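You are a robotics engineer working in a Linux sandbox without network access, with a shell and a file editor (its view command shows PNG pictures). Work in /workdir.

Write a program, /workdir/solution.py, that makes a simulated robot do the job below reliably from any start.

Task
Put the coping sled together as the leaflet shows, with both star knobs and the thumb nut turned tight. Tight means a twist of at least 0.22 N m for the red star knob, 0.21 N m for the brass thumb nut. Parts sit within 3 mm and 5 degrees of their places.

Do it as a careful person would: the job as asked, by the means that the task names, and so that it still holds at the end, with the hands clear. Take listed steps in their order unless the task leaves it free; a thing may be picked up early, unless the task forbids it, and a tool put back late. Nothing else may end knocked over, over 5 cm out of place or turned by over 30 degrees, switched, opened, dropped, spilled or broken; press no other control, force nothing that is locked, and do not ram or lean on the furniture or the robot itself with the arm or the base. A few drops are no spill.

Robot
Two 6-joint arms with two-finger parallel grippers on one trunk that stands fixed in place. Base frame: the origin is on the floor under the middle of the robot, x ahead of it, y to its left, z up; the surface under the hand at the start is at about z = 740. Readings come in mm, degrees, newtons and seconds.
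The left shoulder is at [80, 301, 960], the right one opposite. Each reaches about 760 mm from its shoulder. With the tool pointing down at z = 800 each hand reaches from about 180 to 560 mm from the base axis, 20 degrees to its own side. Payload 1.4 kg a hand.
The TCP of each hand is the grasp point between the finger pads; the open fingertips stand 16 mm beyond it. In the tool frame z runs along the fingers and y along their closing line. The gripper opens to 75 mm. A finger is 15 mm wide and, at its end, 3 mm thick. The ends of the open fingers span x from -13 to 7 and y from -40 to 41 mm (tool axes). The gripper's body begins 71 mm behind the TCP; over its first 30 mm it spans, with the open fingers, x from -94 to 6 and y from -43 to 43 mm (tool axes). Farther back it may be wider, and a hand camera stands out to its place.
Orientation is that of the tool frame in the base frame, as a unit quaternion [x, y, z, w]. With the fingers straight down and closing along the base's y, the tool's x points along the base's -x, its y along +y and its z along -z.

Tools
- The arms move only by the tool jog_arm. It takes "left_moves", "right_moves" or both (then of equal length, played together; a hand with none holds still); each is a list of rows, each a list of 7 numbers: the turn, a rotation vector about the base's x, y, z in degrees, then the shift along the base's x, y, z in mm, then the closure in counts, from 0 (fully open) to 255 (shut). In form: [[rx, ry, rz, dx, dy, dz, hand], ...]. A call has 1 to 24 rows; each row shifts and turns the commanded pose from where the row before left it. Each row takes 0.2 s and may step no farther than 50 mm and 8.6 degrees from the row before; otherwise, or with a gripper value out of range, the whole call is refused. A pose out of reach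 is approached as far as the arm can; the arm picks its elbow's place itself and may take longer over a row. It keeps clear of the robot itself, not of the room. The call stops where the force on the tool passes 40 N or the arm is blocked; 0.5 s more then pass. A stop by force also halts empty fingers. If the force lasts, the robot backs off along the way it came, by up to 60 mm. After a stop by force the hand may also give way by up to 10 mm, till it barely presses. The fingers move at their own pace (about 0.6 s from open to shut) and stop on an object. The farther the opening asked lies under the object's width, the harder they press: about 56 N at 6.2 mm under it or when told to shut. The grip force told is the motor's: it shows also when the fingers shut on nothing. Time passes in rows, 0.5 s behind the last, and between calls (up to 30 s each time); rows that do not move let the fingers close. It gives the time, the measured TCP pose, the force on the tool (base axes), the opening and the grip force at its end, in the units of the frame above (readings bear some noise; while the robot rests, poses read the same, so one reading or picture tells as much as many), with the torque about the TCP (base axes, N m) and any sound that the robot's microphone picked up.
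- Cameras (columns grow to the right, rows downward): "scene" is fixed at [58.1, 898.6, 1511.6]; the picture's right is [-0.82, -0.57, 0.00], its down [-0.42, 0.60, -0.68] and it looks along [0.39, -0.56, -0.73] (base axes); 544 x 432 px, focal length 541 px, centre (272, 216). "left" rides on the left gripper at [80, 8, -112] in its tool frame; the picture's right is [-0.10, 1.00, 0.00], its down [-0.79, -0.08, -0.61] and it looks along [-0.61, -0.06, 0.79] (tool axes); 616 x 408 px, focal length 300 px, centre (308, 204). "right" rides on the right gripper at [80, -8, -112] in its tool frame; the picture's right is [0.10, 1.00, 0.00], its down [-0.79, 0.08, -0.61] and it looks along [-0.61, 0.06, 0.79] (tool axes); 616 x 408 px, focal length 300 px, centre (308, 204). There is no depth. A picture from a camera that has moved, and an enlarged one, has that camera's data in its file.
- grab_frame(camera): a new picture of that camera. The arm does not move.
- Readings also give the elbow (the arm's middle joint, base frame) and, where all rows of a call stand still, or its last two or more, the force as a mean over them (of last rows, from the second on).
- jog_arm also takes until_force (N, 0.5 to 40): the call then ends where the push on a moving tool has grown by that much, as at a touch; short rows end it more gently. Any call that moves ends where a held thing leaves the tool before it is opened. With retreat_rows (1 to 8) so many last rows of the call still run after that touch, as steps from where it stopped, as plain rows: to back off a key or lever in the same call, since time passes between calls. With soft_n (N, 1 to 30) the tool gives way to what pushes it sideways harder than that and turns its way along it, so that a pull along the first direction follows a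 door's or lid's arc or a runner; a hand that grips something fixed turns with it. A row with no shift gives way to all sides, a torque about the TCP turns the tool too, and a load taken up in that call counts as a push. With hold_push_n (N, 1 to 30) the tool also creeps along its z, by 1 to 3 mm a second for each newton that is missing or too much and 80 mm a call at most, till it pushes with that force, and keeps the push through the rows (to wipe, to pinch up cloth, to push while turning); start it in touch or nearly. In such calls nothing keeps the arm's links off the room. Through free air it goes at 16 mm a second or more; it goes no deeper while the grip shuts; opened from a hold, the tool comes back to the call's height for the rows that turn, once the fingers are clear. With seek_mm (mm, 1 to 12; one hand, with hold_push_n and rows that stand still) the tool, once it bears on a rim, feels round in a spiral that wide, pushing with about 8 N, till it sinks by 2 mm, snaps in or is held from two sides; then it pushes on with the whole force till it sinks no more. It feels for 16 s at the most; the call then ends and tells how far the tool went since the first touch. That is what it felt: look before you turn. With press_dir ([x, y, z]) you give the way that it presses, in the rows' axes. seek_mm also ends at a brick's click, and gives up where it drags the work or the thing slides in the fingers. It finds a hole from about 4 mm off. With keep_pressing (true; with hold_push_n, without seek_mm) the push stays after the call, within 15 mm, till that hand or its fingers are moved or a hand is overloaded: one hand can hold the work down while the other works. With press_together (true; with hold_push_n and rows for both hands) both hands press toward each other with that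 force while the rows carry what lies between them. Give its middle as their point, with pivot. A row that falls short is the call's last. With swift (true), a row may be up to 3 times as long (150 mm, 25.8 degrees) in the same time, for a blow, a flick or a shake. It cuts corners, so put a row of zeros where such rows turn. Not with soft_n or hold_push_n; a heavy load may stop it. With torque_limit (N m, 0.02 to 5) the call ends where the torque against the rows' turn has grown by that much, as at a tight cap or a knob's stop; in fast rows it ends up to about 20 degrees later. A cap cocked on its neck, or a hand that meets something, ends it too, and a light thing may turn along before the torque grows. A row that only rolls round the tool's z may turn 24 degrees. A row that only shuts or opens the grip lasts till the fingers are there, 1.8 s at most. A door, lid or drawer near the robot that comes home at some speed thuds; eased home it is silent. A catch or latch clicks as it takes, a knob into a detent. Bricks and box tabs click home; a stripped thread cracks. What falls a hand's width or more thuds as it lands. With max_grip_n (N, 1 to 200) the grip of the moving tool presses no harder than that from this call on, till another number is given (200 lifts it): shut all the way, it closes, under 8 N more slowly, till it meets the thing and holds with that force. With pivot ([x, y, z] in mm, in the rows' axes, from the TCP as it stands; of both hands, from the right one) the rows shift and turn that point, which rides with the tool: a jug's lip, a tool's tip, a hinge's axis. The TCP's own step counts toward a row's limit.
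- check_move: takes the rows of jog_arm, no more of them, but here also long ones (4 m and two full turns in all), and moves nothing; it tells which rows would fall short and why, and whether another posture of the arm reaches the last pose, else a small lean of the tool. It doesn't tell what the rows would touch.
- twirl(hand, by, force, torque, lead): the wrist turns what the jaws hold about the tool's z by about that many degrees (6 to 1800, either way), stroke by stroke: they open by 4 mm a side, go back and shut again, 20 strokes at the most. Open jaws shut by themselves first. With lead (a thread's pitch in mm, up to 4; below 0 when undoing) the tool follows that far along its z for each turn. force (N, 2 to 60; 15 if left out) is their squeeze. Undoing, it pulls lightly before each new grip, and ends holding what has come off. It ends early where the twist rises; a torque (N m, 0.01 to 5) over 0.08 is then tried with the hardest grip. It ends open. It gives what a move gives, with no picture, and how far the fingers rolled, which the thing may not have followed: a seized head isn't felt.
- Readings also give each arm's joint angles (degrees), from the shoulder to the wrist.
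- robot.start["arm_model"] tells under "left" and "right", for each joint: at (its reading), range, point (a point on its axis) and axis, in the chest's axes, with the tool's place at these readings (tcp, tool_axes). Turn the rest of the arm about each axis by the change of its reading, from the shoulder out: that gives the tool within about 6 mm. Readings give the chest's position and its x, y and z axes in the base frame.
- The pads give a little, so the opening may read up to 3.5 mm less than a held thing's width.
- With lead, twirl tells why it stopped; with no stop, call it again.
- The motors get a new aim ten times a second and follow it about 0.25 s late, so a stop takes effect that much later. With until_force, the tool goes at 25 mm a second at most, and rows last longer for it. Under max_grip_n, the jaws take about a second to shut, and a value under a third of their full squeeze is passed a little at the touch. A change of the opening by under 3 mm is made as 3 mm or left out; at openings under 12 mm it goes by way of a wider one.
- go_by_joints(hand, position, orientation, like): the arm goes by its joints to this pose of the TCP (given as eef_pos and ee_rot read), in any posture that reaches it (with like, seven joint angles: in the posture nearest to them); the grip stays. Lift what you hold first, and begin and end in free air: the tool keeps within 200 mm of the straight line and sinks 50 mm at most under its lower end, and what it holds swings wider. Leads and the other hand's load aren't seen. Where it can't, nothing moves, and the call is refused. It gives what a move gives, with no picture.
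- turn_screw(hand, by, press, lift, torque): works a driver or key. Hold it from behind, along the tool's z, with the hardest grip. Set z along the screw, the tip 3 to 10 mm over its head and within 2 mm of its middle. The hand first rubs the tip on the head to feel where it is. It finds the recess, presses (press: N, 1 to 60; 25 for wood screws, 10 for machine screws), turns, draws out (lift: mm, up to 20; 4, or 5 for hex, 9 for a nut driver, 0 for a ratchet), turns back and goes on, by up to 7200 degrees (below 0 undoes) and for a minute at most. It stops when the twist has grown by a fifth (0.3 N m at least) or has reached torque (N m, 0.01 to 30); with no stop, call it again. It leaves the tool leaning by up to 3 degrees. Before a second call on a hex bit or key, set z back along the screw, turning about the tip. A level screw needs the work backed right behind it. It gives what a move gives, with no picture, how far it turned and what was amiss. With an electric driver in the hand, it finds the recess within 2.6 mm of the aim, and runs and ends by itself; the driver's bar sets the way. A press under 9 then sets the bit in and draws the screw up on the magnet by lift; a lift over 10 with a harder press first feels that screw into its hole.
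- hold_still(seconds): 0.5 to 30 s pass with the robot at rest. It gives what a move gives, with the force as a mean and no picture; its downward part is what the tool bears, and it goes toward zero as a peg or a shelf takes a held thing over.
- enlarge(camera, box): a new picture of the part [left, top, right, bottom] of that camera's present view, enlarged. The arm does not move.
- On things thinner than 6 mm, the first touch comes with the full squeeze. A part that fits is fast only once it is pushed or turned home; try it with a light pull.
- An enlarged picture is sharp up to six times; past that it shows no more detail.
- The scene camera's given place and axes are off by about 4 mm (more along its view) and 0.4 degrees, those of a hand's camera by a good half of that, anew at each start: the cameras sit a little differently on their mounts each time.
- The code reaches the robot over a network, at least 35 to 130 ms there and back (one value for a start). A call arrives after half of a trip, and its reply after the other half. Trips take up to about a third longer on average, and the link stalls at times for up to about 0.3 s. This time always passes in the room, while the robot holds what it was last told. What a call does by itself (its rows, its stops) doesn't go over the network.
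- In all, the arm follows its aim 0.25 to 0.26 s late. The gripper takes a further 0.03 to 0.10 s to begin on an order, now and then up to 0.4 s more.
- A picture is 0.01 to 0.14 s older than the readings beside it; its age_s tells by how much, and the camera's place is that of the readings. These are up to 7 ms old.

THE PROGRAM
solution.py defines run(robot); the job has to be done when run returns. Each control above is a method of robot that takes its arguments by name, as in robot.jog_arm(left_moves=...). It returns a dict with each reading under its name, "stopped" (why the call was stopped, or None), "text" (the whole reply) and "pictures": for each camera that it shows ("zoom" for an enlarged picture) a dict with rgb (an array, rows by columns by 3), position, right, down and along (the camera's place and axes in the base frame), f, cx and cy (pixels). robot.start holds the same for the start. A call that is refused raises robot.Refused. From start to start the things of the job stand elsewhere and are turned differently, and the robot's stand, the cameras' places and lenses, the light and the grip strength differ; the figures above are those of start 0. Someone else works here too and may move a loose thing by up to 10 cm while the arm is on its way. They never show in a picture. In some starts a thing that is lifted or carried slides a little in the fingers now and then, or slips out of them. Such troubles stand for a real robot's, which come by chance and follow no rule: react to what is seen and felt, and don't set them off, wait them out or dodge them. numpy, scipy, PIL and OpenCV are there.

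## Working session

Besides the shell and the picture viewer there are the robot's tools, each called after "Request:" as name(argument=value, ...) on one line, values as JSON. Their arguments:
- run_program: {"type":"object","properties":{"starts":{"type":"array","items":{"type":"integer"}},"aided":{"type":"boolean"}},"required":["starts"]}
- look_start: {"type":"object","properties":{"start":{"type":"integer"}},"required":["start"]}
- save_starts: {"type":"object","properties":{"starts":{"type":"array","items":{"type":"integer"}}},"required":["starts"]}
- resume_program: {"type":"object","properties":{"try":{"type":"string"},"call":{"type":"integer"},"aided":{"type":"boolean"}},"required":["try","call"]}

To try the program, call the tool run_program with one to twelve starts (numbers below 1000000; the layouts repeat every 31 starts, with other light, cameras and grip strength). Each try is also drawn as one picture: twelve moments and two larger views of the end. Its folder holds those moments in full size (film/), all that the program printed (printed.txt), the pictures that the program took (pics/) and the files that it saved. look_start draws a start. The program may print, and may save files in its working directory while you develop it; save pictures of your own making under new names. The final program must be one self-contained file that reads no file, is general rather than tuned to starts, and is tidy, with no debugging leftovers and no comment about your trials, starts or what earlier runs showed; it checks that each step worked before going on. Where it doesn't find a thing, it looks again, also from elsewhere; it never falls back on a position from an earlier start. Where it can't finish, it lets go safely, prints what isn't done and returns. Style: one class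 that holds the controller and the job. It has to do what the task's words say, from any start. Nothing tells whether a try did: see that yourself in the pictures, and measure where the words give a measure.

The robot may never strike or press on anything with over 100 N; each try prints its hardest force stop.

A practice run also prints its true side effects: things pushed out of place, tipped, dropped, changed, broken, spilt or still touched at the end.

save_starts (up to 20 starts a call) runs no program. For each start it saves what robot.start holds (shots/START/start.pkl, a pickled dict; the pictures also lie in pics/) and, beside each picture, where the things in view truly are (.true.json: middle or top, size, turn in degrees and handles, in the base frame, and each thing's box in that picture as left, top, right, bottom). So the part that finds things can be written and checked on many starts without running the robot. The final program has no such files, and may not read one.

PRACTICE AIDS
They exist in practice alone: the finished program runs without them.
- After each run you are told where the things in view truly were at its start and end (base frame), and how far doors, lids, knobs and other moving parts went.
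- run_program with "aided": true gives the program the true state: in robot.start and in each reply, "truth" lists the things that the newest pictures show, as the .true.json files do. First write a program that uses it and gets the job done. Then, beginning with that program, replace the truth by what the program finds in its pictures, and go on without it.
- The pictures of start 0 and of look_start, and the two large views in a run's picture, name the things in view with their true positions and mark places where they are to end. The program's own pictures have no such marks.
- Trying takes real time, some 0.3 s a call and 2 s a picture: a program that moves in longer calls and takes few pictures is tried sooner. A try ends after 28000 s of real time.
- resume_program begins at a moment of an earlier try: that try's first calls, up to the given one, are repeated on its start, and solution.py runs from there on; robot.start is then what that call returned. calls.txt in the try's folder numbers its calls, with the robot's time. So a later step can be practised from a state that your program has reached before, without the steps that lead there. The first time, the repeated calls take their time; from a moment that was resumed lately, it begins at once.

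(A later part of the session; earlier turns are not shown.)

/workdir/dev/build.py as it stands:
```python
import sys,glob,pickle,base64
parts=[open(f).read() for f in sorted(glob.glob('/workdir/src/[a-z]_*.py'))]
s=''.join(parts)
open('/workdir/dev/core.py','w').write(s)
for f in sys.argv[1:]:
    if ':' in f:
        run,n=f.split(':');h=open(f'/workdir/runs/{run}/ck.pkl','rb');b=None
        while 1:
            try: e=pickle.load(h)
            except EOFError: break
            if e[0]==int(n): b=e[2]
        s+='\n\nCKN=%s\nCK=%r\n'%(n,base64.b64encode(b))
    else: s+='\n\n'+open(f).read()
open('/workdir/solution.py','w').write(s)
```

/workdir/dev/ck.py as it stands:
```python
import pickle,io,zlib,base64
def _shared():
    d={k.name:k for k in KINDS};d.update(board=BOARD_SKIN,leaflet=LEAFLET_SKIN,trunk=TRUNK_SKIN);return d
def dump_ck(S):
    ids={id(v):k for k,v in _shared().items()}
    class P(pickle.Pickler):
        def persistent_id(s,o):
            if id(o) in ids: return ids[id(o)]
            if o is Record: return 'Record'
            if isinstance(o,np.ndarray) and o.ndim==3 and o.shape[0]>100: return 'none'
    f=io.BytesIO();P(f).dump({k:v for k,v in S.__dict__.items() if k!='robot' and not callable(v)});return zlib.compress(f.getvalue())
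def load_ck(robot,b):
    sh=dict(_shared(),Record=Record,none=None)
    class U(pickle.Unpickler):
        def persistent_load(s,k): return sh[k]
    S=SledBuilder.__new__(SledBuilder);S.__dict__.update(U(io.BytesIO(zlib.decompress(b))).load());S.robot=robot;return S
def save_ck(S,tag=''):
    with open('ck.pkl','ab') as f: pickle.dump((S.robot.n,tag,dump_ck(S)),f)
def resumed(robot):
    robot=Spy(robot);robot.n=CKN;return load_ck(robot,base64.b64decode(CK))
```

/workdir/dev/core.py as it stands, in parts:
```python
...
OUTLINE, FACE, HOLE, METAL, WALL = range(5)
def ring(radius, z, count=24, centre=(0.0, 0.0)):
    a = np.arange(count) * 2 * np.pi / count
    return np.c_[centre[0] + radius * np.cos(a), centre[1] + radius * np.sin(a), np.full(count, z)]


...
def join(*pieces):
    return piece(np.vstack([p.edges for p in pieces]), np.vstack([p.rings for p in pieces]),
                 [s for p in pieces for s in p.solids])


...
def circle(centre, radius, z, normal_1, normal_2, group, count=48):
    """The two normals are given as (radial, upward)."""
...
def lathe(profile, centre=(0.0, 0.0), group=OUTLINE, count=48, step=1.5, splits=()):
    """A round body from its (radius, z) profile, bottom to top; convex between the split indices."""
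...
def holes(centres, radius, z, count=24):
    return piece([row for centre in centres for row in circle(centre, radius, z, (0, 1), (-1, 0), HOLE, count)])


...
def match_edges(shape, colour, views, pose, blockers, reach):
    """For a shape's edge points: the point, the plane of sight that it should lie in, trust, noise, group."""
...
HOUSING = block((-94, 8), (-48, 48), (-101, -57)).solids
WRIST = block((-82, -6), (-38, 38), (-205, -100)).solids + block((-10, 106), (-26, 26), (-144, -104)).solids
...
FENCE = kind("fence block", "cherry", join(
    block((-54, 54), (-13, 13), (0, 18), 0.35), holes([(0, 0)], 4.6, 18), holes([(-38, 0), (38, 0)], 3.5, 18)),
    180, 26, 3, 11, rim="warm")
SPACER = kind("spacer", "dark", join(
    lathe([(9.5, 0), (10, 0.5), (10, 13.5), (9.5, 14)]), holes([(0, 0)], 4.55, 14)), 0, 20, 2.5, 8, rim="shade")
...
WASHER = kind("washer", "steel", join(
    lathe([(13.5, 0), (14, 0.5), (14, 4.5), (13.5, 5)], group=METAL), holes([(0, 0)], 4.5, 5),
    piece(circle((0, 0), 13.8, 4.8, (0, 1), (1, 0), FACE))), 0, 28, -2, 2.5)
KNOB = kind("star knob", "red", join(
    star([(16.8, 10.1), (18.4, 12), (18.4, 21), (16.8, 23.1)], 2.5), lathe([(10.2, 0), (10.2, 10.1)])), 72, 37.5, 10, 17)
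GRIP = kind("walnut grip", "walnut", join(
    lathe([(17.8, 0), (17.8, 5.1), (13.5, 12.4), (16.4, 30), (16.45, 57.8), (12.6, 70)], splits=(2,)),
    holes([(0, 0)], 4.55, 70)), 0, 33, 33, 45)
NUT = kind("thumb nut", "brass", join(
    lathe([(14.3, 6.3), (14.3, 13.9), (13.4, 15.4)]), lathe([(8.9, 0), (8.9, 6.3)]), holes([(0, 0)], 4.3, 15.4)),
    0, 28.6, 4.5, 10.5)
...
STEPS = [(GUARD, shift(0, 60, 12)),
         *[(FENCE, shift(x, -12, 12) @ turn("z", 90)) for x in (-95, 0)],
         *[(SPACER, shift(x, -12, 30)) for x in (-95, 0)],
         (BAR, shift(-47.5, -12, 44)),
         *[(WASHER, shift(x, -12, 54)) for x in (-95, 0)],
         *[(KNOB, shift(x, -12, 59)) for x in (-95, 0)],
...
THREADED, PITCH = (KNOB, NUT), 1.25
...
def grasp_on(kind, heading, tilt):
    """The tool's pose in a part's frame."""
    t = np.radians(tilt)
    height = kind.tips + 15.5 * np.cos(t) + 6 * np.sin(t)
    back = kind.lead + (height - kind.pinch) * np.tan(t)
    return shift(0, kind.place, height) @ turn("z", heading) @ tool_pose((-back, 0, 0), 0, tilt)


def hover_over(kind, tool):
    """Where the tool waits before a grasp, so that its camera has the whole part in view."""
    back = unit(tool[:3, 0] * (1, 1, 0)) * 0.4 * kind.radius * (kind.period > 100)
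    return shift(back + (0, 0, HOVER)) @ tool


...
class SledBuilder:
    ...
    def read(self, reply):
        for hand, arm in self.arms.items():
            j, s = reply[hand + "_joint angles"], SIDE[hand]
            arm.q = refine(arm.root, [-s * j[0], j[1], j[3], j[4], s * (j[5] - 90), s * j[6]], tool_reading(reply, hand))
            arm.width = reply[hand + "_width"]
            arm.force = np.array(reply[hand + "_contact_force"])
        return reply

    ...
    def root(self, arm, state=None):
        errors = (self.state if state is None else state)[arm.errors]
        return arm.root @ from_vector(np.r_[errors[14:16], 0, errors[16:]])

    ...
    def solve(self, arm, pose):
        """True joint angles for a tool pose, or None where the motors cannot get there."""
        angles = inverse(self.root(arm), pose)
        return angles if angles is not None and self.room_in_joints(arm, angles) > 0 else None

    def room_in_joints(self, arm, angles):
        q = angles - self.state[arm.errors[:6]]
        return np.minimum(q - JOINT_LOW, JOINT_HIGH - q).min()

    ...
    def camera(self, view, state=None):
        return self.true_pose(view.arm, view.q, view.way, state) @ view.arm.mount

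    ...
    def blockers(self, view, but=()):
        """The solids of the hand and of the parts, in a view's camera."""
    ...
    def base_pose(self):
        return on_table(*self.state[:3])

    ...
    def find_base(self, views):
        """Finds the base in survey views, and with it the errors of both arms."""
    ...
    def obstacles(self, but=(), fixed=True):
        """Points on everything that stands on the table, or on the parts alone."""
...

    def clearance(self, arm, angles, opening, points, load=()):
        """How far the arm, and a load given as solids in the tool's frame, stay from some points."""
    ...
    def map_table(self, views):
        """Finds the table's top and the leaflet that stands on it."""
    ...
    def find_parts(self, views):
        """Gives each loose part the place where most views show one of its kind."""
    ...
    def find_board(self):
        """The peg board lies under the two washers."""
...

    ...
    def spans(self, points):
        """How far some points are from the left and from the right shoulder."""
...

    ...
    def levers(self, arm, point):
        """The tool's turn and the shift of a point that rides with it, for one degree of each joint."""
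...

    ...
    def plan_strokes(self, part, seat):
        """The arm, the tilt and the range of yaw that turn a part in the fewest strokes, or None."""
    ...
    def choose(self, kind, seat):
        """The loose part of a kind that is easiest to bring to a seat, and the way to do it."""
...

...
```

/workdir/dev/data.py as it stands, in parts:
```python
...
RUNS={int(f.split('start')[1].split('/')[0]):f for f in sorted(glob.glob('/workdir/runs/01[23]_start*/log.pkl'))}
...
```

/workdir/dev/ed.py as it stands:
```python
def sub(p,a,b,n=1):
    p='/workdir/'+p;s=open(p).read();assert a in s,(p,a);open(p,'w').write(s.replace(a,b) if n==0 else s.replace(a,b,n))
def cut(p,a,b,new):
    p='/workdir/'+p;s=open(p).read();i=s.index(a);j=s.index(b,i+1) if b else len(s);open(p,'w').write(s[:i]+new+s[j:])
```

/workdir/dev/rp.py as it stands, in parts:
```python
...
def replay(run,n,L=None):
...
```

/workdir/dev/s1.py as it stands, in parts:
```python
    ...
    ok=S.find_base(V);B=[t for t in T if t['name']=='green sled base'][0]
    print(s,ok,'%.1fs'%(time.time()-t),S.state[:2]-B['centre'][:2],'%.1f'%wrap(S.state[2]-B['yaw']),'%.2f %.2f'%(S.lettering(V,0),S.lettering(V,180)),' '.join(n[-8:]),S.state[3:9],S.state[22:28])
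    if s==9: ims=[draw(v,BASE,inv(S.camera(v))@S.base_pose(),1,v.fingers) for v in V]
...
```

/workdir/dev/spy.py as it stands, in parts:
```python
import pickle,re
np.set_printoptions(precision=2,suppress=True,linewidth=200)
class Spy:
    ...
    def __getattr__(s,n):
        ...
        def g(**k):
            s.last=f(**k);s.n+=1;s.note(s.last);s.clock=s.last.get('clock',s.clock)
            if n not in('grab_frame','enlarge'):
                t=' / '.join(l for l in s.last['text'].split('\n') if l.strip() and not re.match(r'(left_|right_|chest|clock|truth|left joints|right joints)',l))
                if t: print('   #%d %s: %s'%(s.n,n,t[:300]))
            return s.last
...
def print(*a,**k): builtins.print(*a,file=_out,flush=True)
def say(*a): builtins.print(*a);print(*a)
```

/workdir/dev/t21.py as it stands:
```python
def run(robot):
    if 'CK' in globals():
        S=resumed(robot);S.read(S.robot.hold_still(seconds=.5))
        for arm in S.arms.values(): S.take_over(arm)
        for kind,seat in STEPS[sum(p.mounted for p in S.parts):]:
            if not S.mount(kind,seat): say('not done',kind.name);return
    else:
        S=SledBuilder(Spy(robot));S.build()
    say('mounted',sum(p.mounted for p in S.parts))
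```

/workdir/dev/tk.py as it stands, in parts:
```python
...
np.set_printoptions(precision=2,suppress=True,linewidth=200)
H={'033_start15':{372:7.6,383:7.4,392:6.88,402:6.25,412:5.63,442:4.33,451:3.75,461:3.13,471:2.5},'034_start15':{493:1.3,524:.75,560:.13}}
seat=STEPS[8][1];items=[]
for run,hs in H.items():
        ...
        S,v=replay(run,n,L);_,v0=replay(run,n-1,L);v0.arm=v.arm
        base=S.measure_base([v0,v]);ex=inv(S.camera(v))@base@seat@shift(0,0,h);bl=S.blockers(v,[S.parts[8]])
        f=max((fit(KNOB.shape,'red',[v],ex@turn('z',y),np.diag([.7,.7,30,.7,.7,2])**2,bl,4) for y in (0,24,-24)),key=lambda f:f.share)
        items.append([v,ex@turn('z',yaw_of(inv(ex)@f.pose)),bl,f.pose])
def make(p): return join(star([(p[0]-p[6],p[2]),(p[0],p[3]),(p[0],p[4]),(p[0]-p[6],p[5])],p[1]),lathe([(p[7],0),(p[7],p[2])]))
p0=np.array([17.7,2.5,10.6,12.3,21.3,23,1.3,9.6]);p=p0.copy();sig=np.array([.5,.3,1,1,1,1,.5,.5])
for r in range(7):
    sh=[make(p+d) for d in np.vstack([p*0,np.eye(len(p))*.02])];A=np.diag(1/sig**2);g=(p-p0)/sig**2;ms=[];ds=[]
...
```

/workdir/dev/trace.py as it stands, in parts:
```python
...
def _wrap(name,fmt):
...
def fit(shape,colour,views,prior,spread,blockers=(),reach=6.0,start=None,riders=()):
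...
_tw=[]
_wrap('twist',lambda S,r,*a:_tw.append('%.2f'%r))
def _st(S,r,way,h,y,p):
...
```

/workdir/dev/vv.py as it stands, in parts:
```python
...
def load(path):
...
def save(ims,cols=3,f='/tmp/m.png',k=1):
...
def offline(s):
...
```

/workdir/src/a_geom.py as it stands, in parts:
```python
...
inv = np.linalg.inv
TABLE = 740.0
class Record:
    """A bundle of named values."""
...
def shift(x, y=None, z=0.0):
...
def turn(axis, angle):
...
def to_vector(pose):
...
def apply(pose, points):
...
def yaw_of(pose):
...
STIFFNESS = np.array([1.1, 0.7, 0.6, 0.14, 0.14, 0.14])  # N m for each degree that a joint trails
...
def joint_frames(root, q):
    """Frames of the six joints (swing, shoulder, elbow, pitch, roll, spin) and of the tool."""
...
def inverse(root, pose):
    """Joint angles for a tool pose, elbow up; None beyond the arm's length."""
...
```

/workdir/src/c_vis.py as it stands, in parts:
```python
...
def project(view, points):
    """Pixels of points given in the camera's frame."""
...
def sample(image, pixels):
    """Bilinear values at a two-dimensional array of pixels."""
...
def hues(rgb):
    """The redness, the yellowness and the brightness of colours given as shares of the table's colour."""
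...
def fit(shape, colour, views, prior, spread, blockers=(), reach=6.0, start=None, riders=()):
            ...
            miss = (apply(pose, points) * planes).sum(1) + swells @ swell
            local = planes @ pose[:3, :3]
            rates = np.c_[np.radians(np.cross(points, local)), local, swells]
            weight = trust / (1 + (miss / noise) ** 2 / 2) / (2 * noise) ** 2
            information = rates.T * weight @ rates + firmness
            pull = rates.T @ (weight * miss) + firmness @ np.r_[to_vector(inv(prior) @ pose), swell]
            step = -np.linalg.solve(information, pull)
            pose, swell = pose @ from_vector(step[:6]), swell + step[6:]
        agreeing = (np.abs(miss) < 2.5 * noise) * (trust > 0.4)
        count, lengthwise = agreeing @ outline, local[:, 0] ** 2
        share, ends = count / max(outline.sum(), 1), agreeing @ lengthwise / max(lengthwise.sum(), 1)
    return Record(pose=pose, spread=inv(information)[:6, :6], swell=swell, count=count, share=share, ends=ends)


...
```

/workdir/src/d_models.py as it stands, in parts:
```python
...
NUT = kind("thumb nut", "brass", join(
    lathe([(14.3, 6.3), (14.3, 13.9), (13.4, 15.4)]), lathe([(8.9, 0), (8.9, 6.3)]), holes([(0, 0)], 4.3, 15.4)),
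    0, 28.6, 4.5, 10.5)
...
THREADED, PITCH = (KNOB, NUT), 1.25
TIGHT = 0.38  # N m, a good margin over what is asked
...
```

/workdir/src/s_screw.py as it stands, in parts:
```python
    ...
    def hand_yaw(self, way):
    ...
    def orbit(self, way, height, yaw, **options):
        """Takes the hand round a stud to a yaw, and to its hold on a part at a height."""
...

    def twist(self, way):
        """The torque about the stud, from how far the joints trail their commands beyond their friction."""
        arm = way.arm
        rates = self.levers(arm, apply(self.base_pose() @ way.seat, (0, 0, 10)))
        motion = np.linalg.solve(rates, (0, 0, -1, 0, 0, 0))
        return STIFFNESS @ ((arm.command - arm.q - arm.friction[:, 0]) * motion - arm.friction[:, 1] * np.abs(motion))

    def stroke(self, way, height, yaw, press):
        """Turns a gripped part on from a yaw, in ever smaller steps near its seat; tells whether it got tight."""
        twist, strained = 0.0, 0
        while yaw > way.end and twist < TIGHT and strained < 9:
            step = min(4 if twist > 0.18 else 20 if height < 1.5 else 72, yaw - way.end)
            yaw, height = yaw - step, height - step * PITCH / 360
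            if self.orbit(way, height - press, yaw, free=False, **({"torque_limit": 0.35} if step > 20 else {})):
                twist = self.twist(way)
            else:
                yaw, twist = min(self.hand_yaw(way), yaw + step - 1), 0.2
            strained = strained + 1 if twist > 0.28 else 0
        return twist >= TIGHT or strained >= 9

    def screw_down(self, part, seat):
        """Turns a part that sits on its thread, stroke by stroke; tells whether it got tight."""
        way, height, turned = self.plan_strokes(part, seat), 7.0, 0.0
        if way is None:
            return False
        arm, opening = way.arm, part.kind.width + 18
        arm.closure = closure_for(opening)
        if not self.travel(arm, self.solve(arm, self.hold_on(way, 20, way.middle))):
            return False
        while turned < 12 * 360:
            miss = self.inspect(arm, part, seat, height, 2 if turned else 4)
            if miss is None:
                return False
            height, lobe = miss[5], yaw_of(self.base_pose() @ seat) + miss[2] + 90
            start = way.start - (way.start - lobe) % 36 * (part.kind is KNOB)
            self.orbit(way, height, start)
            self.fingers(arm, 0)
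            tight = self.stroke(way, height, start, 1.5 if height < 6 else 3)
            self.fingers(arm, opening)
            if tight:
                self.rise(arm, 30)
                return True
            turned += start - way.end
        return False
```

View /tmp/m.png

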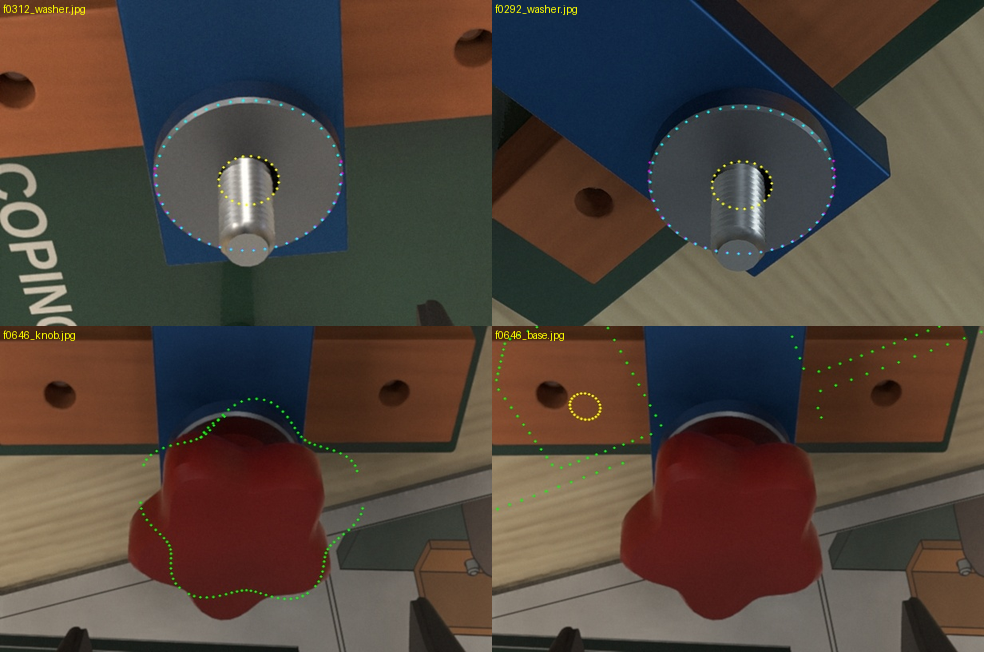

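```bash
cd /workdir && sed -n 82,151p src/c_vis.py; cat > /tmp/a.py <<'E'
from rp import *
np.set_printoptions(precision=2,suppress=True,linewidth=200)
for run,n in(('037_start1',312),('037_start15',292),('037_start1',283),('037_start7',326),('037_start5',451)):
    S,v=replay(run,n);h=hues(v.image);H,W=h.shape[:2]
    p=[p for p in S.parts if p.kind is WASHER and not p.mounted and p.pose is not None and p.pose[2,3]>780][0]
    pose=inv(S.camera(v))@p.pose
    u=project(v,apply(pose,ring(11,5,8)));print(run,n,sample(h,u).T)
    u=project(v,apply(pose,ring(18,0,8)));print('  out',np.median(sample(h,u),0))
E
dev/py /tmp/a.py
```

```text
def wood_colour(views):
    """The table's colour in one camera's views."""
    rgb = np.vstack([view.raw[::4, ::4].reshape(-1, 3) for view in views]) + 1
    warm, yellow = rgb[:, 0] / rgb[:, 1], rgb[:, 1] / rgb[:, 2]
    bright = rgb[:, 1] > 0.6 * np.percentile(rgb[:, 1], 90)
    return np.median(rgb[bright & (warm > 0.97) & (warm < 1.35) & (yellow > 1.12) & (yellow < 1.55)], axis=0)


def hues(rgb):
    """The redness, the yellowness and the brightness of colours given as shares of the table's colour."""
    logs = np.log(rgb + 0.04)
    return np.stack([logs[..., 0] - logs[..., 1], logs[..., 1] - logs[..., 2], logs.max(-1)], -1)


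def colour_mask(names, rgb):
    """Which colours belong to one of some classes."""
    values, limits = hues(rgb), [np.array(COLOURS[name]).T for name in names.split()]
    return np.any([((values > low) & (values < high)).all(-1) for low, high in limits], axis=0)


def belonging(profiles, colour):
    """For colours sampled from inside a body to outside it: how likely each is the body's own."""
    size, half = (32, 32, 16), profiles.shape[1] // 2
    cells = (hues(profiles) / (0.06, 0.08, 0.27) + (14, 14, 12)).astype(int)
    cells = np.ravel_multi_index(np.moveaxis(cells, -1, 0), size, mode="clip")
    named = colour_mask(colour, profiles)
    own, other = (ndimage.gaussian_filter(np.bincount(cells[:, side].ravel(), weights[:, side].ravel(),
                                                      np.prod(size)).reshape(size), 0.7).ravel()[cells]
                  for side, weights in ((slice(half - 1), 0.4 + named), (slice(half + 2, None), 1.2 - named)))
    return (own + 0.01) / (own + other + 0.02)


def find_edges(view, pixels, outward, reach, colour, outline):
    """Along each normal: the offset of the likeliest edge, and how far to trust it."""
    step = max(0.5, reach / 12)
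    offsets = np.arange(-int(reach / step) - 5, int(reach / step) + 6) * step
    image = cv2.GaussianBlur(view.image, (0, 0), max(0.6, 0.8 * step))
    across = pixels[:, None] + offsets[None, :, None] * outward[:, None]
    sideways = outward[:, None, ::-1] * (1.2, -1.2)
    profile = sum(sample(image, across + k * sideways) for k in (-1, 0, 1)) / 3
    slope = norm(profile[:, 2:] - profile[:, :-2], axis=2) / (2 * step)
    low, middle, high = slope[:, 3:-5], slope[:, 4:-4], slope[:, 5:-3]
    trust = np.minimum(middle * max(step, 1) / (0.02 + 0.05 * profile[:, 5:-5].mean(2)), 1)
    if outline.any():
        own = belonging(profile[outline], colour)
        trust[outline] *= np.clip(0.8 * (own[:, :-10] + own[:, 2:-8] - own[:, 8:-2] - own[:, 10:]), 0.04, 1)
    score = trust * middle ** 0.5 * ((middle >= low) & (middle >= high)) * np.exp(-(offsets[5:-5] / reach) ** 2)
    best = np.arange(len(pixels)), score.argmax(1)
    peak = 0.5 * (low[best] - high[best]) / np.minimum(low[best] - 2 * middle[best] + high[best], -1e-6)
    return offsets[5:-5][best[1]] + step * peak.clip(-1, 1), trust[best] * (score[best] > 0)


def match_edges(shape, colour, views, pose, blockers, reach):
    """For a shape's edge points: the point, the plane of sight that it should lie in, trust, noise, group."""
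    points, normals, groups = contour(shape, pose, blockers)
    seen, matches = apply(pose, points), [np.zeros((0, 9))]
    for view in views:
        pixels = project(view, seen)
        keep = in_frame(view, pixels, 3) & (seen[:, 2] > 20) & ((groups <= FACE) | (reach < 2.5))
        if keep.any():
            scale = view.f / np.median(seen[keep, 2])
            outward, outline = unit((normals[keep] @ pose[:3, :3].T)[:, :2]), groups[keep] <= FACE
            offset, trust = find_edges(view, pixels[keep], outward, max(2.0, reach * scale), colour, outline)
            edge = (pixels[keep] + offset[:, None] * outward - view.centre) / view.f
            noise = np.full(len(trust), np.hypot(0.35 / scale, reach / 7))
            matches.append(np.c_[points[keep], unit(np.c_[outward, -(outward * edge).sum(1)]), trust, noise, groups[keep]])
    return np.vstack(matches)
Traceback (most recent call last):
  File "/tmp/a.py", line 7, in <module>
    u=project(v,apply(pose,ring(11,5,8)));print(run,n,sample(h,u).T)
                                                      ~~~~~~^^^^^
  File "<string>", line 351, in sample
cv2.error: OpenCV(4.12.0) /io/opencv/modules/imgproc/src/imgwarp.cpp:1821: error: (-215:Assertion failed) ((map1.type() == CV_32FC2 || map1.type() == CV_16SC2) && map2.empty()) || (map1.type() == CV_32FC1 && map2.type() == CV_32FC1) in function 'remap'
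```

```bash
cd /workdir && cat > /tmp/a.py <<'E'
from rp import *
np.set_printoptions(precision=2,suppress=True,linewidth=200)
for run,n in(('037_start1',312),('037_start15',292),('037_start1',283),('037_start7',326),('037_start7',297),('037_start5',451),('037_start5',422)):
    S,v=replay(run,n);h=hues(v.image);H,W=h.shape[:2]
    p=[p for p in S.parts if p.kind is WASHER and not p.mounted and p.pose is not None and p.pose[2,3]>780][0]
    pose=inv(S.camera(v))@p.pose
    g=lambda P:np.array([h[int(y),int(x)] for x,y in project(v,apply(pose,P)).clip(0,(W-1,H-1))])
    a=g(ring(11,5,16));print(run,n,np.percentile(a,[10,50,90],axis=0).T.ravel(),'out',np.median(g(ring(18,0,8)),0))
    for c in ('steel','steel slate','steel slate shade','steel dark'):
        f=fit(WASHER.shape,c,[v],pose,np.diag([.7,.7,30,.7,.7,2])**2,S.blockers(v,[p]),4);print('    ',c,'%.2f %.2f'%(f.share,f.ends),to_vector(inv(pose)@f.pose)[3:],end='')
    print()
E
dev/py /tmp/a.py
```

```text
037_start1 312 [-0.13 -0.12 -0.11 -0.25 -0.24 -0.21 -0.28 -0.04  0.02] out [-0.28 -0.15 -0.16]
     steel 0.27 0.53 [-0.09  0.02 -0.01]     steel slate 0.27 0.53 [-0.1   0.02 -0.06]     steel slate shade 0.27 0.53 [-0.1   0.02 -0.06]     steel dark 0.29 0.53 [-0.09  0.02 -0.01]
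037_start15 292 [-0.13 -0.11 -0.1  -0.28 -0.26 -0.2  -0.44 -0.26 -0.21] out [-0.57 -0.63 -0.37]
     steel 0.88 0.85 [0.21 0.31 1.13]     steel slate 0.88 0.83 [0.23 0.31 1.12]     steel slate shade 0.88 0.83 [0.23 0.31 1.12]     steel dark 0.88 0.85 [0.21 0.3  1.14]
037_start1 283 [-0.13 -0.12 -0.1  -0.26 -0.25 -0.2  -0.39 -0.26 -0.22] out [-0.57 -0.54 -0.31]
     steel 0.88 0.92 [ 1.1  -0.    1.31]     steel slate 0.88 0.95 [1.09 0.05 1.37]     steel slate shade 0.88 0.95 [1.09 0.05 1.37]     steel dark 0.88 0.95 [1.09 0.04 1.37]
037_start7 326 [-0.15 -0.14 -0.11 -0.28 -0.25 -0.25 -0.18 -0.05  0.16] out [-0.3 -0.3 -0.2]
     steel 0.90 0.88 [0.07 0.08 0.51]     steel slate 0.85 0.85 [0.07 0.08 0.5 ]     steel slate shade 0.85 0.85 [0.07 0.08 0.5 ]     steel dark 0.90 0.88 [0.07 0.08 0.51]
037_start7 297 [-0.13 -0.11 -0.09 -0.26 -0.25 -0.22 -0.47 -0.23 -0.19] out [-0.51 -0.53 -0.35]
     steel 0.85 0.79 [-0.57 -0.37 -0.3 ]     steel slate 0.81 0.80 [-0.52 -0.41 -0.4 ]     steel slate shade 0.81 0.80 [-0.52 -0.41 -0.4 ]     steel dark 0.79 0.74 [-0.52 -0.4  -0.38]
037_start5 451 [-0.13 -0.12 -0.1  -0.28 -0.26 -0.25 -0.33 -0.01  0.19] out [-0.47 -0.53 -0.27]
     steel 0.92 0.90 [-0.69  0.22  1.37]     steel slate 0.90 0.89 [-0.68  0.24  1.37]     steel slate shade 0.92 0.86 [-0.68  0.21  1.31]     steel dark 0.92 0.88 [-0.71  0.2   1.31]
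037_start5 422 [-0.12 -0.11 -0.1  -0.25 -0.24 -0.21 -0.44 -0.3  -0.21] out [-0.12 -0.36 -0.4 ]
     steel 0.90 0.95 [0.54 0.03 0.81]     steel slate 0.92 0.97 [0.53 0.   0.78]     steel slate shade 0.92 0.97 [ 0.53 -0.03  0.73]     steel dark 0.90 0.96 [0.53 0.05 0.85]
```

```bash
cd /workdir && cat > /tmp/a.py <<'E'
from rp import *
np.set_printoptions(precision=2,suppress=True,linewidth=200)
ims=[]
for run,n in(('037_start1',312),('037_start15',292)):
    S,v=replay(run,n);H,W=v.image.shape[:2]
    p=[p for p in S.parts if p.kind is WASHER and not p.mounted and p.pose is not None and p.pose[2,3]>780][0]
    pose=inv(S.camera(v))@p.pose;bl=S.blockers(v,[p])
    for st in (pose,pose@shift(0,0,1),pose@shift(0,0,-1)):
        f=fit(WASHER.shape,'steel',[v],pose,np.diag([.7,.7,30,.7,.7,2])**2,bl,2,st);print('%.2f'%f.share,to_vector(inv(pose)@f.pose))
    f=fit(WASHER.shape,'steel',[v],pose,np.diag([.7,.7,30,.7,.7,2])**2,bl,4)
    m=match_edges(WASHER.shape,'steel',[v],f.pose,bl,.8);miss=(apply(f.pose,m[:,:3])*m[:,3:6]).sum(1)
    im=cv2.resize(v.raw.astype(np.uint8),None,fx=1.6,fy=1.6)
    for P,r,t in zip(m[:,:3],miss,m[:,6]):
        u=project(v,apply(f.pose,P[None]))[0]*1.6;cv2.circle(im,(int(u[0]),int(u[1])),2,(255,0,0) if t<.4 else (255,255,0) if abs(r)>.3 else (0,255,0),-1)
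    ims.append(im[120:560,200:800])
save(ims,2)
E
dev/py /tmp/a.py
```

```text
0.00 [-0.03  0.12 -9.88 -0.01  0.03 -0.09]
0.04 [-0.12  0.14 -6.41 -0.04 -0.01 -0.14]
0.06 [ -0.26   0.28 -24.31  -0.07   0.03   0.03]
0.88 [ 0.2  -0.09  1.27  0.24  0.31  1.09]
0.88 [ 0.2  -0.11  0.92  0.25  0.31  1.09]
0.85 [ 0.25 -0.33 -8.35  0.17  0.3   1.21]
```

View /tmp/m.png

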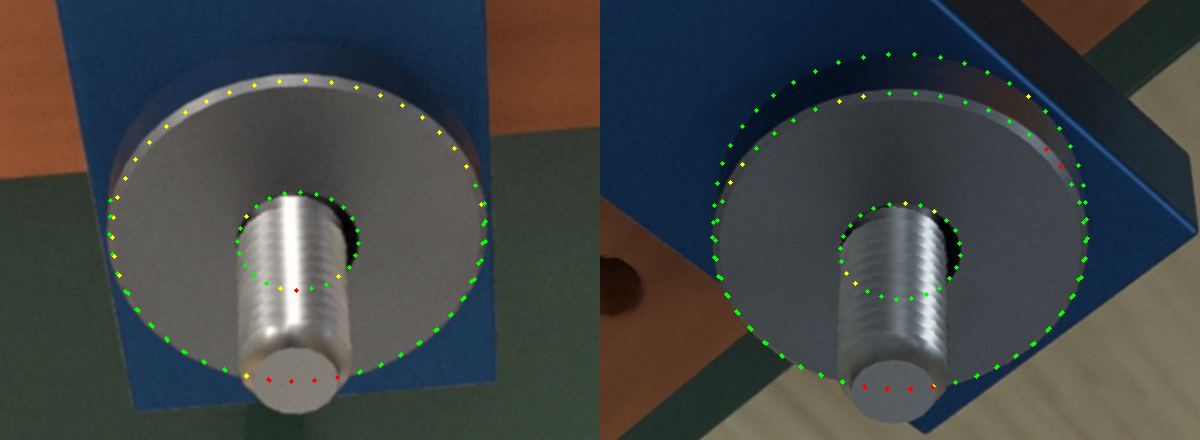

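```bash
cd /workdir && cat > /tmp/e.py <<'E'
from ed import *
sub('src/c_vis.py','agreeing = (np.abs(miss) < 2.5 * noise) * (trust > 0.4)','agreeing = (np.abs(miss) < 2.5 * noise + 0.35 * (groups == FACE)) * (trust > 0.4)')
s=open('/workdir/dev/tk.py').read()
s=s.replace("H={'033_start15':{372:7.6,383:7.4,392:6.88,402:6.25,412:5.63,442:4.33,451:3.75,461:3.13,471:2.5},'034_start15':{493:1.3,524:.75,560:.13}}","H={'037_start7':{904:0,894:.15,885:.88,876:1.6,858:3.07,840:4.53,822:6,804:7.4}}")
s=s.replace('STEPS[8]','STEPS[11]').replace('parts[8]','parts[11]').replace('KNOB','NUT').replace("'red'","'brass'").replace('(0,24,-24)','(0,)').replace('ex@turn(\'z\',yaw_of(inv(ex)@f.pose))','ex')
i=s.index('def make');j=s.index('for r in range(7)')
s=s[:i]+'''def make(p): return join(lathe([(p[0]-p[6],p[1]),(p[0],p[1]+p[6]),(p[0],p[2]),(p[3],p[4])]),lathe([(p[5],0),(p[5],p[1])]),holes([(0,0)],p[7],p[4]))
p0=np.array([14.3,6.3,13.9,13.4,15.4,8.9,.5,4.3]);p=p0.copy();sig=np.array([.5,1,1,1,1,.7,.3,.3])
'''+s[j:]
open('/workdir/dev/tn.py','w').write(s)
E
dev/py /tmp/e.py; grep -n "inspect" runs/037_start7/log.txt | tail -13 | head -2 | cut -c1-100; dev/py dev/tn.py
```

```text
282:[739 1000s] inspect [ 0.2  0.1  2.6  0.1 -0.4  0.5] sh 0.96/0.95 n 114 d [ 0.2  0.1  2.6  0.1 -0
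315:[805 1064s] inspect [-0.2  0.1  1.5 -0.3  0.5  8.5] sh 0.91/0.90 n 63 d [-0.2  0.1  1.5 -0.3  0.Traceback (most recent call last):
  File "/workdir/dev/tn.py", line 9, in <module>
    S,v=replay(run,n,L);_,v0=replay(run,n-1,L);v0.arm=v.arm
                             ~~~~~~^^^^^^^^^^^
  File "/workdir/dev/rp.py", line 13, in replay
    e=(L or logs(run))[n];s=int(run.split('start')[1].split('_')[0])
      ~~~~~~~~~~~~~~~~^^^
KeyError: 803
```

View /tmp/m.png

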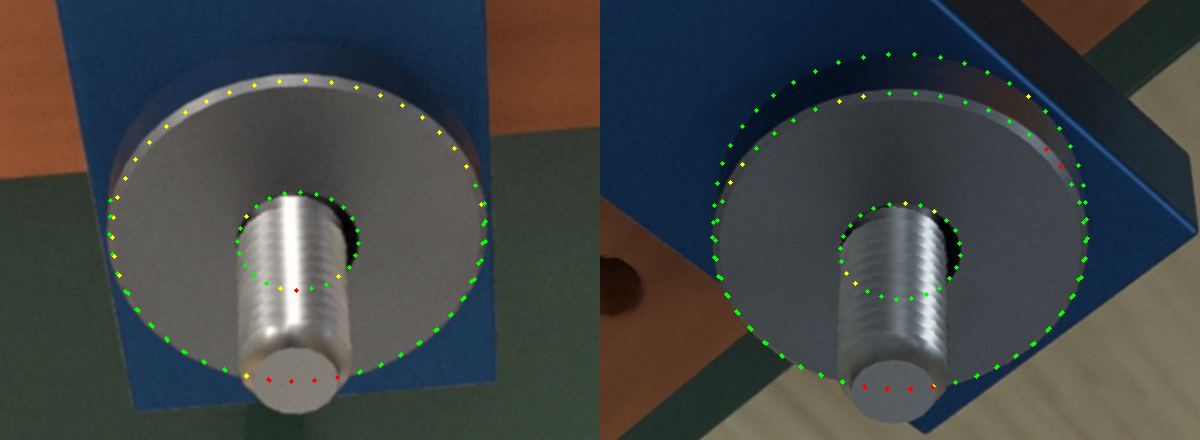

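```bash
cd /workdir && sed -i 's/804:7.4/805:7.4/' dev/tn.py && dev/py dev/tn.py
```

```text
[14.3  6.3 13.9 13.4 15.4  8.9  0.5  4.3] med 0.347 [-0.05 -0.09 -0.01 -1.48  0.84  2.91  0.87  0.3 ]
[14.41  7.02 15.14 13.62 16.51  8.4   0.56  4.35] med 0.078 [-0.05 -0.01  0.   -0.69  0.41  0.9   0.93  0.09]
[14.52  6.99 15.05 13.67 16.51  8.45  0.56  4.36] med 0.044 [-0.05 -0.03  0.01 -0.33  0.23  0.49  0.93  0.04]
[14.54  6.96 15.04 13.67 16.51  8.45  0.56  4.36] med 0.040 [-0.04 -0.03  0.   -0.2   0.18  0.35  0.93  0.02]
[14.55  6.95 15.07 13.67 16.51  8.45  0.56  4.36] med 0.041 [-0.05 -0.06  0.   -0.15  0.15  0.3   0.94  0.02]
[14.55  6.95 15.1  13.67 16.51  8.45  0.56  4.36] med 0.040 [-0.05 -0.06 -0.   -0.14  0.15  0.3   0.93  0.02]
[14.55  6.95 15.11 13.67 16.52  8.44  0.56  4.36] med 0.040 [-0.04 -0.07  0.   -0.14  0.15  0.3   0.93  0.02]
[[ 0.19 -0.2   0.01 -0.57  0.17 -1.38  0.97 -0.12]
 [ 0.03 -0.02 -0.   -0.26  0.23  0.45  0.93  0.04]
 [ 0.09 -0.02  0.02 -0.24  0.05  0.39  0.95  0.03]
 [-0.01 -0.16  0.02 -0.07  0.06  0.37  0.93  0.02]
 [-0.02 -0.09  0.01 -0.19  0.13  0.37  0.92  0.03]
 [-0.04 -0.08 -0.01 -0.01  0.12  0.38  0.9   0.02]
 [-0.06  0.05 -0.02  0.2   0.33  0.39  0.9   0.02]
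 [-0.27 -0.16 -0.01 -0.43  0.16 -0.29  0.97 -0.02]]
```

```bash
cd /workdir && python3 - <<'E'
import json,glob
seen={}
for f in glob.glob('shots/[157]/pics/*.true.json')+glob.glob('shots/[157]/*.true.json'):
    for t in json.load(open(f))['things']: seen.setdefault(t['name'],(t['size'],t['foot_top_z']))
for k,v in seen.items(): print(k,v)
E
python3 dev/mont.py 3 0.66 runs/037_start7/f0894_nut.jpg runs/037_start7/f0904_nut.jpg runs/037_start7/f0805_nut.jpg runs/037_start7/pics/$(cd runs/037_start7/pics; ls | sort -n | grep png | tail -4 | head -1) runs/037_start7/f0894_base.jpg runs/037_start7/f0748_nut.jpg
```

```text
green sled base ([250.0, 150.0, 94.0], [740.0, 834.0])
cherry fence block ([26.0, 108.0, 18.0], [740.0, 758.0])
black spacer ([20.0, 19.0, 14.0], [740.0, 754.0])
thick steel washer ([28.0, 27.0, 5.0], [757.0, 762.0])
blue clamp bar ([132.0, 30.0, 10.0], [740.0, 750.0])
walnut grip ([36.0, 34.0, 70.0], [740.0, 810.0])
orange chip guard ([170.0, 25.0, 42.0], [740.0, 782.0])
red star knob ([39.0, 37.0, 24.0], [740.0, 764.0])
brass thumb nut ([29.0, 29.0, 16.0], [740.0, 755.0])
peg board ([110.0, 44.0, 23.0], [740.0, 763.0])
leaflet ([420.0, 193.0, 265.0], [740.0, 1005.0])
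red rosette ([55.0, 55.0, 26.0], [740.0, 766.0])
```

View /tmp/m.png

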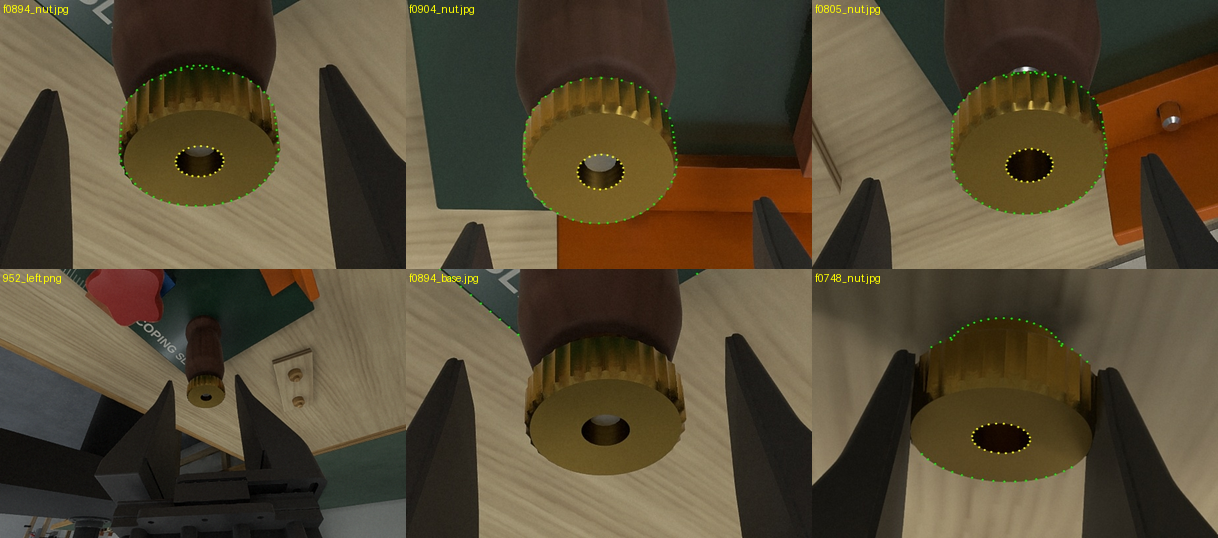

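```bash
cd /workdir && cat > /tmp/e.py <<'E'
from ed import *
sub('src/d_models.py','lathe([(14.3, 6.3), (14.3, 13.9), (13.4, 15.4)]), lathe([(8.9, 0), (8.9, 6.3)]), holes([(0, 0)], 4.3, 15.4)),',
 'lathe([(14, 6.3), (14.5, 6.8), (14.5, 14.3), (13.6, 15.7)]), lathe([(8.7, 0), (8.7, 6.3)]), holes([(0, 0)], 4.35, 15.7)),')
cut('src/s_screw.py','    def twist(','    def screw_down(','''    def twist(self, way):
        """The likeliest torque about the stud, from how far the joints trail their commands beyond their friction."""
        arm = way.arm
        rates = self.levers(arm, apply(self.base_pose() @ way.seat, (0, 0, 10)))
        motion = np.linalg.solve(rates, (0, 0, -1, 0, 0, 0))
        sliding = np.sign(motion) * (np.abs(motion) > 0.08)
        torques = STIFFNESS * (arm.command - arm.q - arm.friction[:, 0] - arm.friction[:, 1] * sliding)
        doubts = STIFFNESS * np.where(sliding, (0.3, 0.9, 0.7, 0.4, 0.4, 0.15), arm.friction[:, 1])
        loads = rates.T * np.r_[0.2, 0.2, 1, np.degrees([2.5, 2.5, 4]) / 1000]
        return -loads[:, 2] @ np.linalg.solve(loads @ loads.T + np.diag(doubts ** 2), torques)

    def stroke(self, way, height, yaw, press):
        """Turns a gripped part on from a yaw, in ever smaller steps near its seat; tells whether it got tight."""
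        twists, step = [0.0], 5
        while yaw > way.end:
            step = min(step, yaw - way.end)
            yaw, height = yaw - step, height - step * PITCH / 360
            if not self.orbit(way, height - press, yaw, free=False, **({"torque_limit": 0.35} if step > 20 else {})):
                yaw, step = min(self.hand_yaw(way), yaw + step - 1), 5
                continue
            twists.append(self.twist(way))
            if min(twists[-2:]) > 0.7 * TIGHT < TIGHT < twists[-1] or min(twists[-6:]) > 0.8 * TIGHT:
                return True
            step = 4 if max(twists[-2:]) > 0.5 * TIGHT else np.clip(20 * height, 16, 72)
        return False

''')
sub('src/s_screw.py','min(twists[-2:]) > 0.7 * TIGHT < TIGHT < twists[-1] or','(twists[-1] > TIGHT and twists[-2] > 0.7 * TIGHT) or')
sub('dev/trace.py',"_wrap('twist',lambda S,r,*a:_tw.append('%.2f'%r))","""def _t(S,r,way):
    a=way.arm;_tw.append('%.2f/%.2f'%(r,-.14*(a.command-a.q-a.friction[:,0]+a.friction[:,1])[5]))
_wrap('twist',_t)""")
sub('dev/spy.py',"s.last=f(**k);s.n+=1;","t0=_time.time();s.last=f(**k);TIMES[n]=TIMES.get(n,0)+_time.time()-t0;s.n+=1;")
sub('dev/spy.py',"import pickle,re\n","import pickle,re,time as _time\nTIMES={'t0':_time.time()}\n")
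sub('dev/t21.py',"    say('mounted',sum(p.mounted for p in S.parts))","    say('mounted',sum(p.mounted for p in S.parts),{k:round(_time.time()-v if k=='t0' else v) for k,v in TIMES.items()},'cpu',round(_time.process_time()))")
E
dev/py /tmp/e.py; cat dev/p1.py; cat dev/lay.py; sed -n '/^def offline/,$p' dev/vv.py; cat dev/data.py | head -30
```

```text
from vv import *
for s in sorted(RUNS):
    S,V,T=offline(s);S.base=S.find_base(V);S.map_table(V);S.find_parts(V);S.find_board();out=[];t=time.time()
    for part,(kind,seat) in zip(S.parts,STEPS):
        if part.pose is not None:
            w=S.plan(part,seat);out.append('--' if w is None else '%s%d%s:%.0f'%(w.hand[0],w.tilt,'' if w.seated else '*',w.cost))
        else: out.append('??')
        part.mounted=True;part.seat=seat;part.pose=np.eye(4)
    print(s,'%.0fs'%(time.time()-t),' '.join(out),flush=True)
import json,glob,sys
import numpy as np
def truth(s):
    out={}
    for f in sorted(glob.glob(f'/workdir/shots/{s}/pics/*.true.json')):
        d=json.load(open(f))
        l=d if isinstance(d,list) else d.get('things',d)
        for t in l:
            out[(t['name'],tuple(np.round(t.get('centre',t.get('middle')))))]=t
    return list(out.values())
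if __name__=='__main__':
    print(open(glob.glob('/workdir/shots/0/pics/*.true.json')[0]).read()[:900])
    for s in range(16):
        print(s,' | '.join(f"{t['name'].split()[-1][:5]} {t['centre'][0]:.0f},{t['centre'][1]:.0f},{t.get('yaw',0):.0f}" for t in sorted(truth(s),key=lambda t:t['name'])))
def offline(s):
    T,log,M,_=survey(s)
    R=Record(start=pickle.load(open(f'/workdir/shots/{s}/start.pkl','rb')));S=SledBuilder(R);V=[]
    for e in log:
        v=read_picture(e['pic']);a=v.arm=S.arms[e['h']];v.q=refine(a.root,e['q'],v.pose@inv(a.told_mount),.3);v.way=e['way'];v.opening=e['width'];v.tag=e['tag'];V.append(v)
    for a in S.arms.values():
        a.wood=wood_colour([v for v in V if v.arm is a]);z=[v for v in V if v.arm is a and v.tag=='fingers'][0]
        S.look=lambda *k:S.develop(z);S.calibrate_mount(a);assert a.mount is not a.told_mount
    V=[S.develop(v) for v in V if v.tag=='survey']
    import lay
    TT={(t['name'],tuple(t['centre'])):t for t in lay.truth(s)+T}
    if s==0: TT[1]=dict(name='brass thumb nut',centre=[677,-15,748],yaw=57)
    if s==13: TT[1]=dict(name='black spacer',centre=[438,-311,747],yaw=57)
    return S,V,list(TT.values())
import pickle,glob
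import numpy as np
np.set_printoptions(precision=2,suppress=True,linewidth=200)
RUNS={int(f.split('start')[1].split('/')[0]):f for f in sorted(glob.glob('/workdir/runs/01[23]_start*/log.pkl'))}
def survey(s): return pickle.load(open(RUNS[s],'rb'))
```

```bash
cd /workdir && cat > dev/mk.py <<'E'
from vv import *
exec(open('/workdir/dev/ck.py').read())
import sys
for s in sorted(RUNS)[int(sys.argv[1])::2]:
    S,V,T=offline(s);S.base=S.find_base(V);S.map_table(V);S.find_parts(V);S.find_board()
    for a in S.arms.values(): a.lens=Record(f=a.lens.f,size=a.lens.size,centre=a.lens.centre)
    open(f'/workdir/dev/S{s}.bin','wb').write(dump_ck(S))
E
cat > dev/p1.py <<'E'
from vv import *
exec(open('/workdir/dev/ck.py').read())
import sys
def get(s): return load_ck(None,open(f'/workdir/dev/S{s}.bin','rb').read())
def dry(S):
    out=[]
    for kind,seat in STEPS:
        part,w=S.choose(kind,seat)
        if part is None:
            part=next(p for p in S.parts if p.kind is kind and not p.mounted);out.append('??' if part.pose is None else '--')
        else: out.append('%s%d%s:%.0f'%(w.hand[0],w.tilt,'' if w.seated else '*',w.cost))
        if kind in THREADED:
            k=S.plan_strokes(part,seat);out[-1]+='(%s)'%(k and '%s%d/%d'%(k.arm.name[0],k.tilt,k.start-k.end))
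        part.mounted=True;part.seat=seat;part.pose=np.eye(4)
    return ' '.join(out)
if __name__=='__main__':
  for s in sorted(RUNS)[int(sys.argv[1])::2]:
    S=get(s);t=time.time();r=dry(S);print(s,S.state[:3].round(),'%.0fs'%(time.time()-t),r,flush=True)
E
(OMP_NUM_THREADS=1 dev/py dev/mk.py 0 && OMP_NUM_THREADS=1 dev/py dev/p1.py 0) > /tmp/o0 2>&1 & (OMP_NUM_THREADS=1 dev/py dev/mk.py 1 && OMP_NUM_THREADS=1 dev/py dev/p1.py 1) > /tmp/o1 2>&1; wait; cat /tmp/o0 /tmp/o1 | sort -n
```

```text
0 [437. 269. 268.] 10s l35:11 l15:3 l15:3 l15:3 l35:8 l15:2 l15:3 l15:3 l15:3(l15/210) l15:3(l15/210) l15:3 --(l15/210)
1 [432. 159. 327.] 6s l15:3 l15:3 l15:4 l25:5 r25:5 l15:2 l15:3 l15:3 l15:4(l15/210) r25:6(l15/216) l25:4 r35:7(l15/210)
2 [586.  45. 281.] 15s -- l15:3 l35:8 l15:3 r35:9 l25:4 l35:8 r35:9 l25:4(l15/168) r35:12(l35/114) r35:8 r35:8(r35/90)
3 [454.  29.  83.] 9s l15*:11 l25:5 l15:8 r15:3 l25:4 l15:3 r15:3 r15:4 r15:3(r15/216) r25:4(l15/210) r35:8 l35:8(l15/216)
5 [385. 149. 189.] 8s ?? l15:3 l5:9 l15:3 r25:5 l15:3 l15:2 l15:3 l15:2(l15/210) r25:5(l15/210) r25:5 r25:4(l15/216)
6 [564. 115. 274.] 10s -- l15:3 l15:3 l15:3 l35:8 l15:3 l25:4 l35:7 r15*:8(l15/210) r15*:9(l15/162) r35:8 r35:8(l25/108)
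8 [491.  20. 263.] 7s l15*:15 l15:3 l15:6 l15:3 r15:3 l15:3 r35:8 r15:3 r35:7(l15/210) r35:8(l15/210) r15:3 r15:3(r15/216)
9 [558. 105. 276.] 23s -- l15:3 l25:4 l25:4 r15*:10 l25:5 l35:7 r15*:10 l15:3(l15/180) r45:15(l25/138) -- r35:8(l35/108)
10 [489. -39. 264.] 8s -- l15:3 r15:4 l15:4 r15:3 l15:4 r25:4 r15:3 l15:3(l15/198) r15:3(r15/192) r15:3 r15:3(r15/216)
11 [499. 159. 272.] 17s -- l15:3 l15:3 r15*:10 r45:14 l15:3 l35:8 l35:8 l15:2(l15/210) l25:4(l15/210) r35:7 r35:8(l15/186)
13 [511.  44. 272.] 12s l45:14 l15:3 -- r35:8 -- l15:3 r35:8 r25:4 r35:8(l15/210) r35:7(l15/186) r15:4 r25:4(r15/162)
15 [456. 263. 279.] 9s l15:2 l15:3 l15:4 l15:3 l15:3 l15:2 l15:3 l25:4 l15:2(l15/210) r45*:21(l15/210) l15:3 l15:4(l15/210)
```

```bash
cd /workdir && cat > /tmp/a.py <<'E'
from p1 import *
def why(S,part):
    kind=part.kind;pts=S.obstacles([part]);pose=part.pose;pts=pts[(pts[:,2]>pose[2,3]+1)]
    print(kind.name,pose[:3,3].round(),round(yaw_of(pose)),S.spans(pose[:3,3]).round())
    for arm in S.arms.values():
        for tilt in (25,35,45,50,55,60,65):
            R=[]
            for h in np.arange(0,360,180 if kind.period>100 else 5):
                t=pose@grasp_on(kind,h,tilt);q=inverse(S.root(arm),t);q2=inverse(S.root(arm),hover_over(kind,t))
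                if q is not None and S.room_in_joints(arm,q)>0:
                    fr=joint_frames(S.root(arm),q);low=min(apply(fr[-1],b.points)[:,2].min() for b in HOUSING+WRIST)-TABLE
                    R.append((round(S.clearance(arm,q,kind.width+16,pts)),round(low),round(S.room_in_joints(arm,q)),int(h),q2 is not None))
            if R: print('  ',arm.name,tilt,len(R),max(R))
for s,k in((0,NUT),(9,GRIP),(13,FENCE),(13,SPACER),(15,KNOB),(11,SPACER)):
    S=get(s);P=[p for p in S.parts if p.kind is k];print(s,end=' ')
    if any(p.pose is None for p in P): print('missing');continue
    why(S,max(P,key=lambda p:S.spans(p.pose[:3,3]).min()))
E
dev/py /tmp/a.py
```

```text
0 thumb nut [681. -17. 740.] 0 [698. 683.]
   left 60 9 (-22, -22, 20, 335, True)
   left 65 12 (-35, -35, 30, 335, True)
   right 45 7 (0, 18, 12, 25, True)
   right 50 13 (5, 5, 23, 40, True)
   right 55 15 (-9, -9, 38, 25, True)
   right 60 17 (-22, -22, 42, 35, True)
   right 65 19 (-35, -35, 43, 25, True)
9 walnut grip [ 786. -160.  741.] 3 [859. 739.]
13 fence block [710. 375. 741.] 59 [655. 937.]
   left 65 1 (-36, -36, 13, 0, True)
13 spacer [628.  91. 739.] 0 [605. 689.]
   left 35 20 (17, 42, 35, 0, True)
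   left 45 24 (6, 15, 52, 320, True)
   left 50 25 (1, 1, 53, 320, True)
   left 55 25 (-12, -12, 55, 325, True)
   left 60 27 (-26, -26, 54, 355, True)
   left 65 27 (-39, -39, 50, 5, True)
   right 50 9 (-7, 1, 18, 35, True)
   right 55 13 (-16, -12, 10, 5, True)
   right 60 15 (-26, -26, 39, 40, True)
   right 65 17 (-39, -39, 40, 40, True)
15 star knob [696. -64. 738.] 59 [733. 678.]
   left 65 7 (-32, -32, 16, 270, True)
   right 45 10 (22, 22, 15, 310, True)
   right 50 14 (8, 8, 32, 325, True)
   right 55 17 (-5, -5, 41, 325, True)
   right 60 18 (-19, -19, 44, 330, True)
   right 65 20 (-32, -32, 44, 330, True)
11 spacer [ 699. -113.  739.] 0 [761. 666.]
   right 45 11 (15, 15, 23, 20, True)
   right 50 15 (1, 1, 36, 15, True)
   right 55 18 (-12, -12, 43, 25, True)
   right 60 19 (-26, -26, 44, 25, True)
   right 65 20 (-39, -39, 44, 25, True)
```

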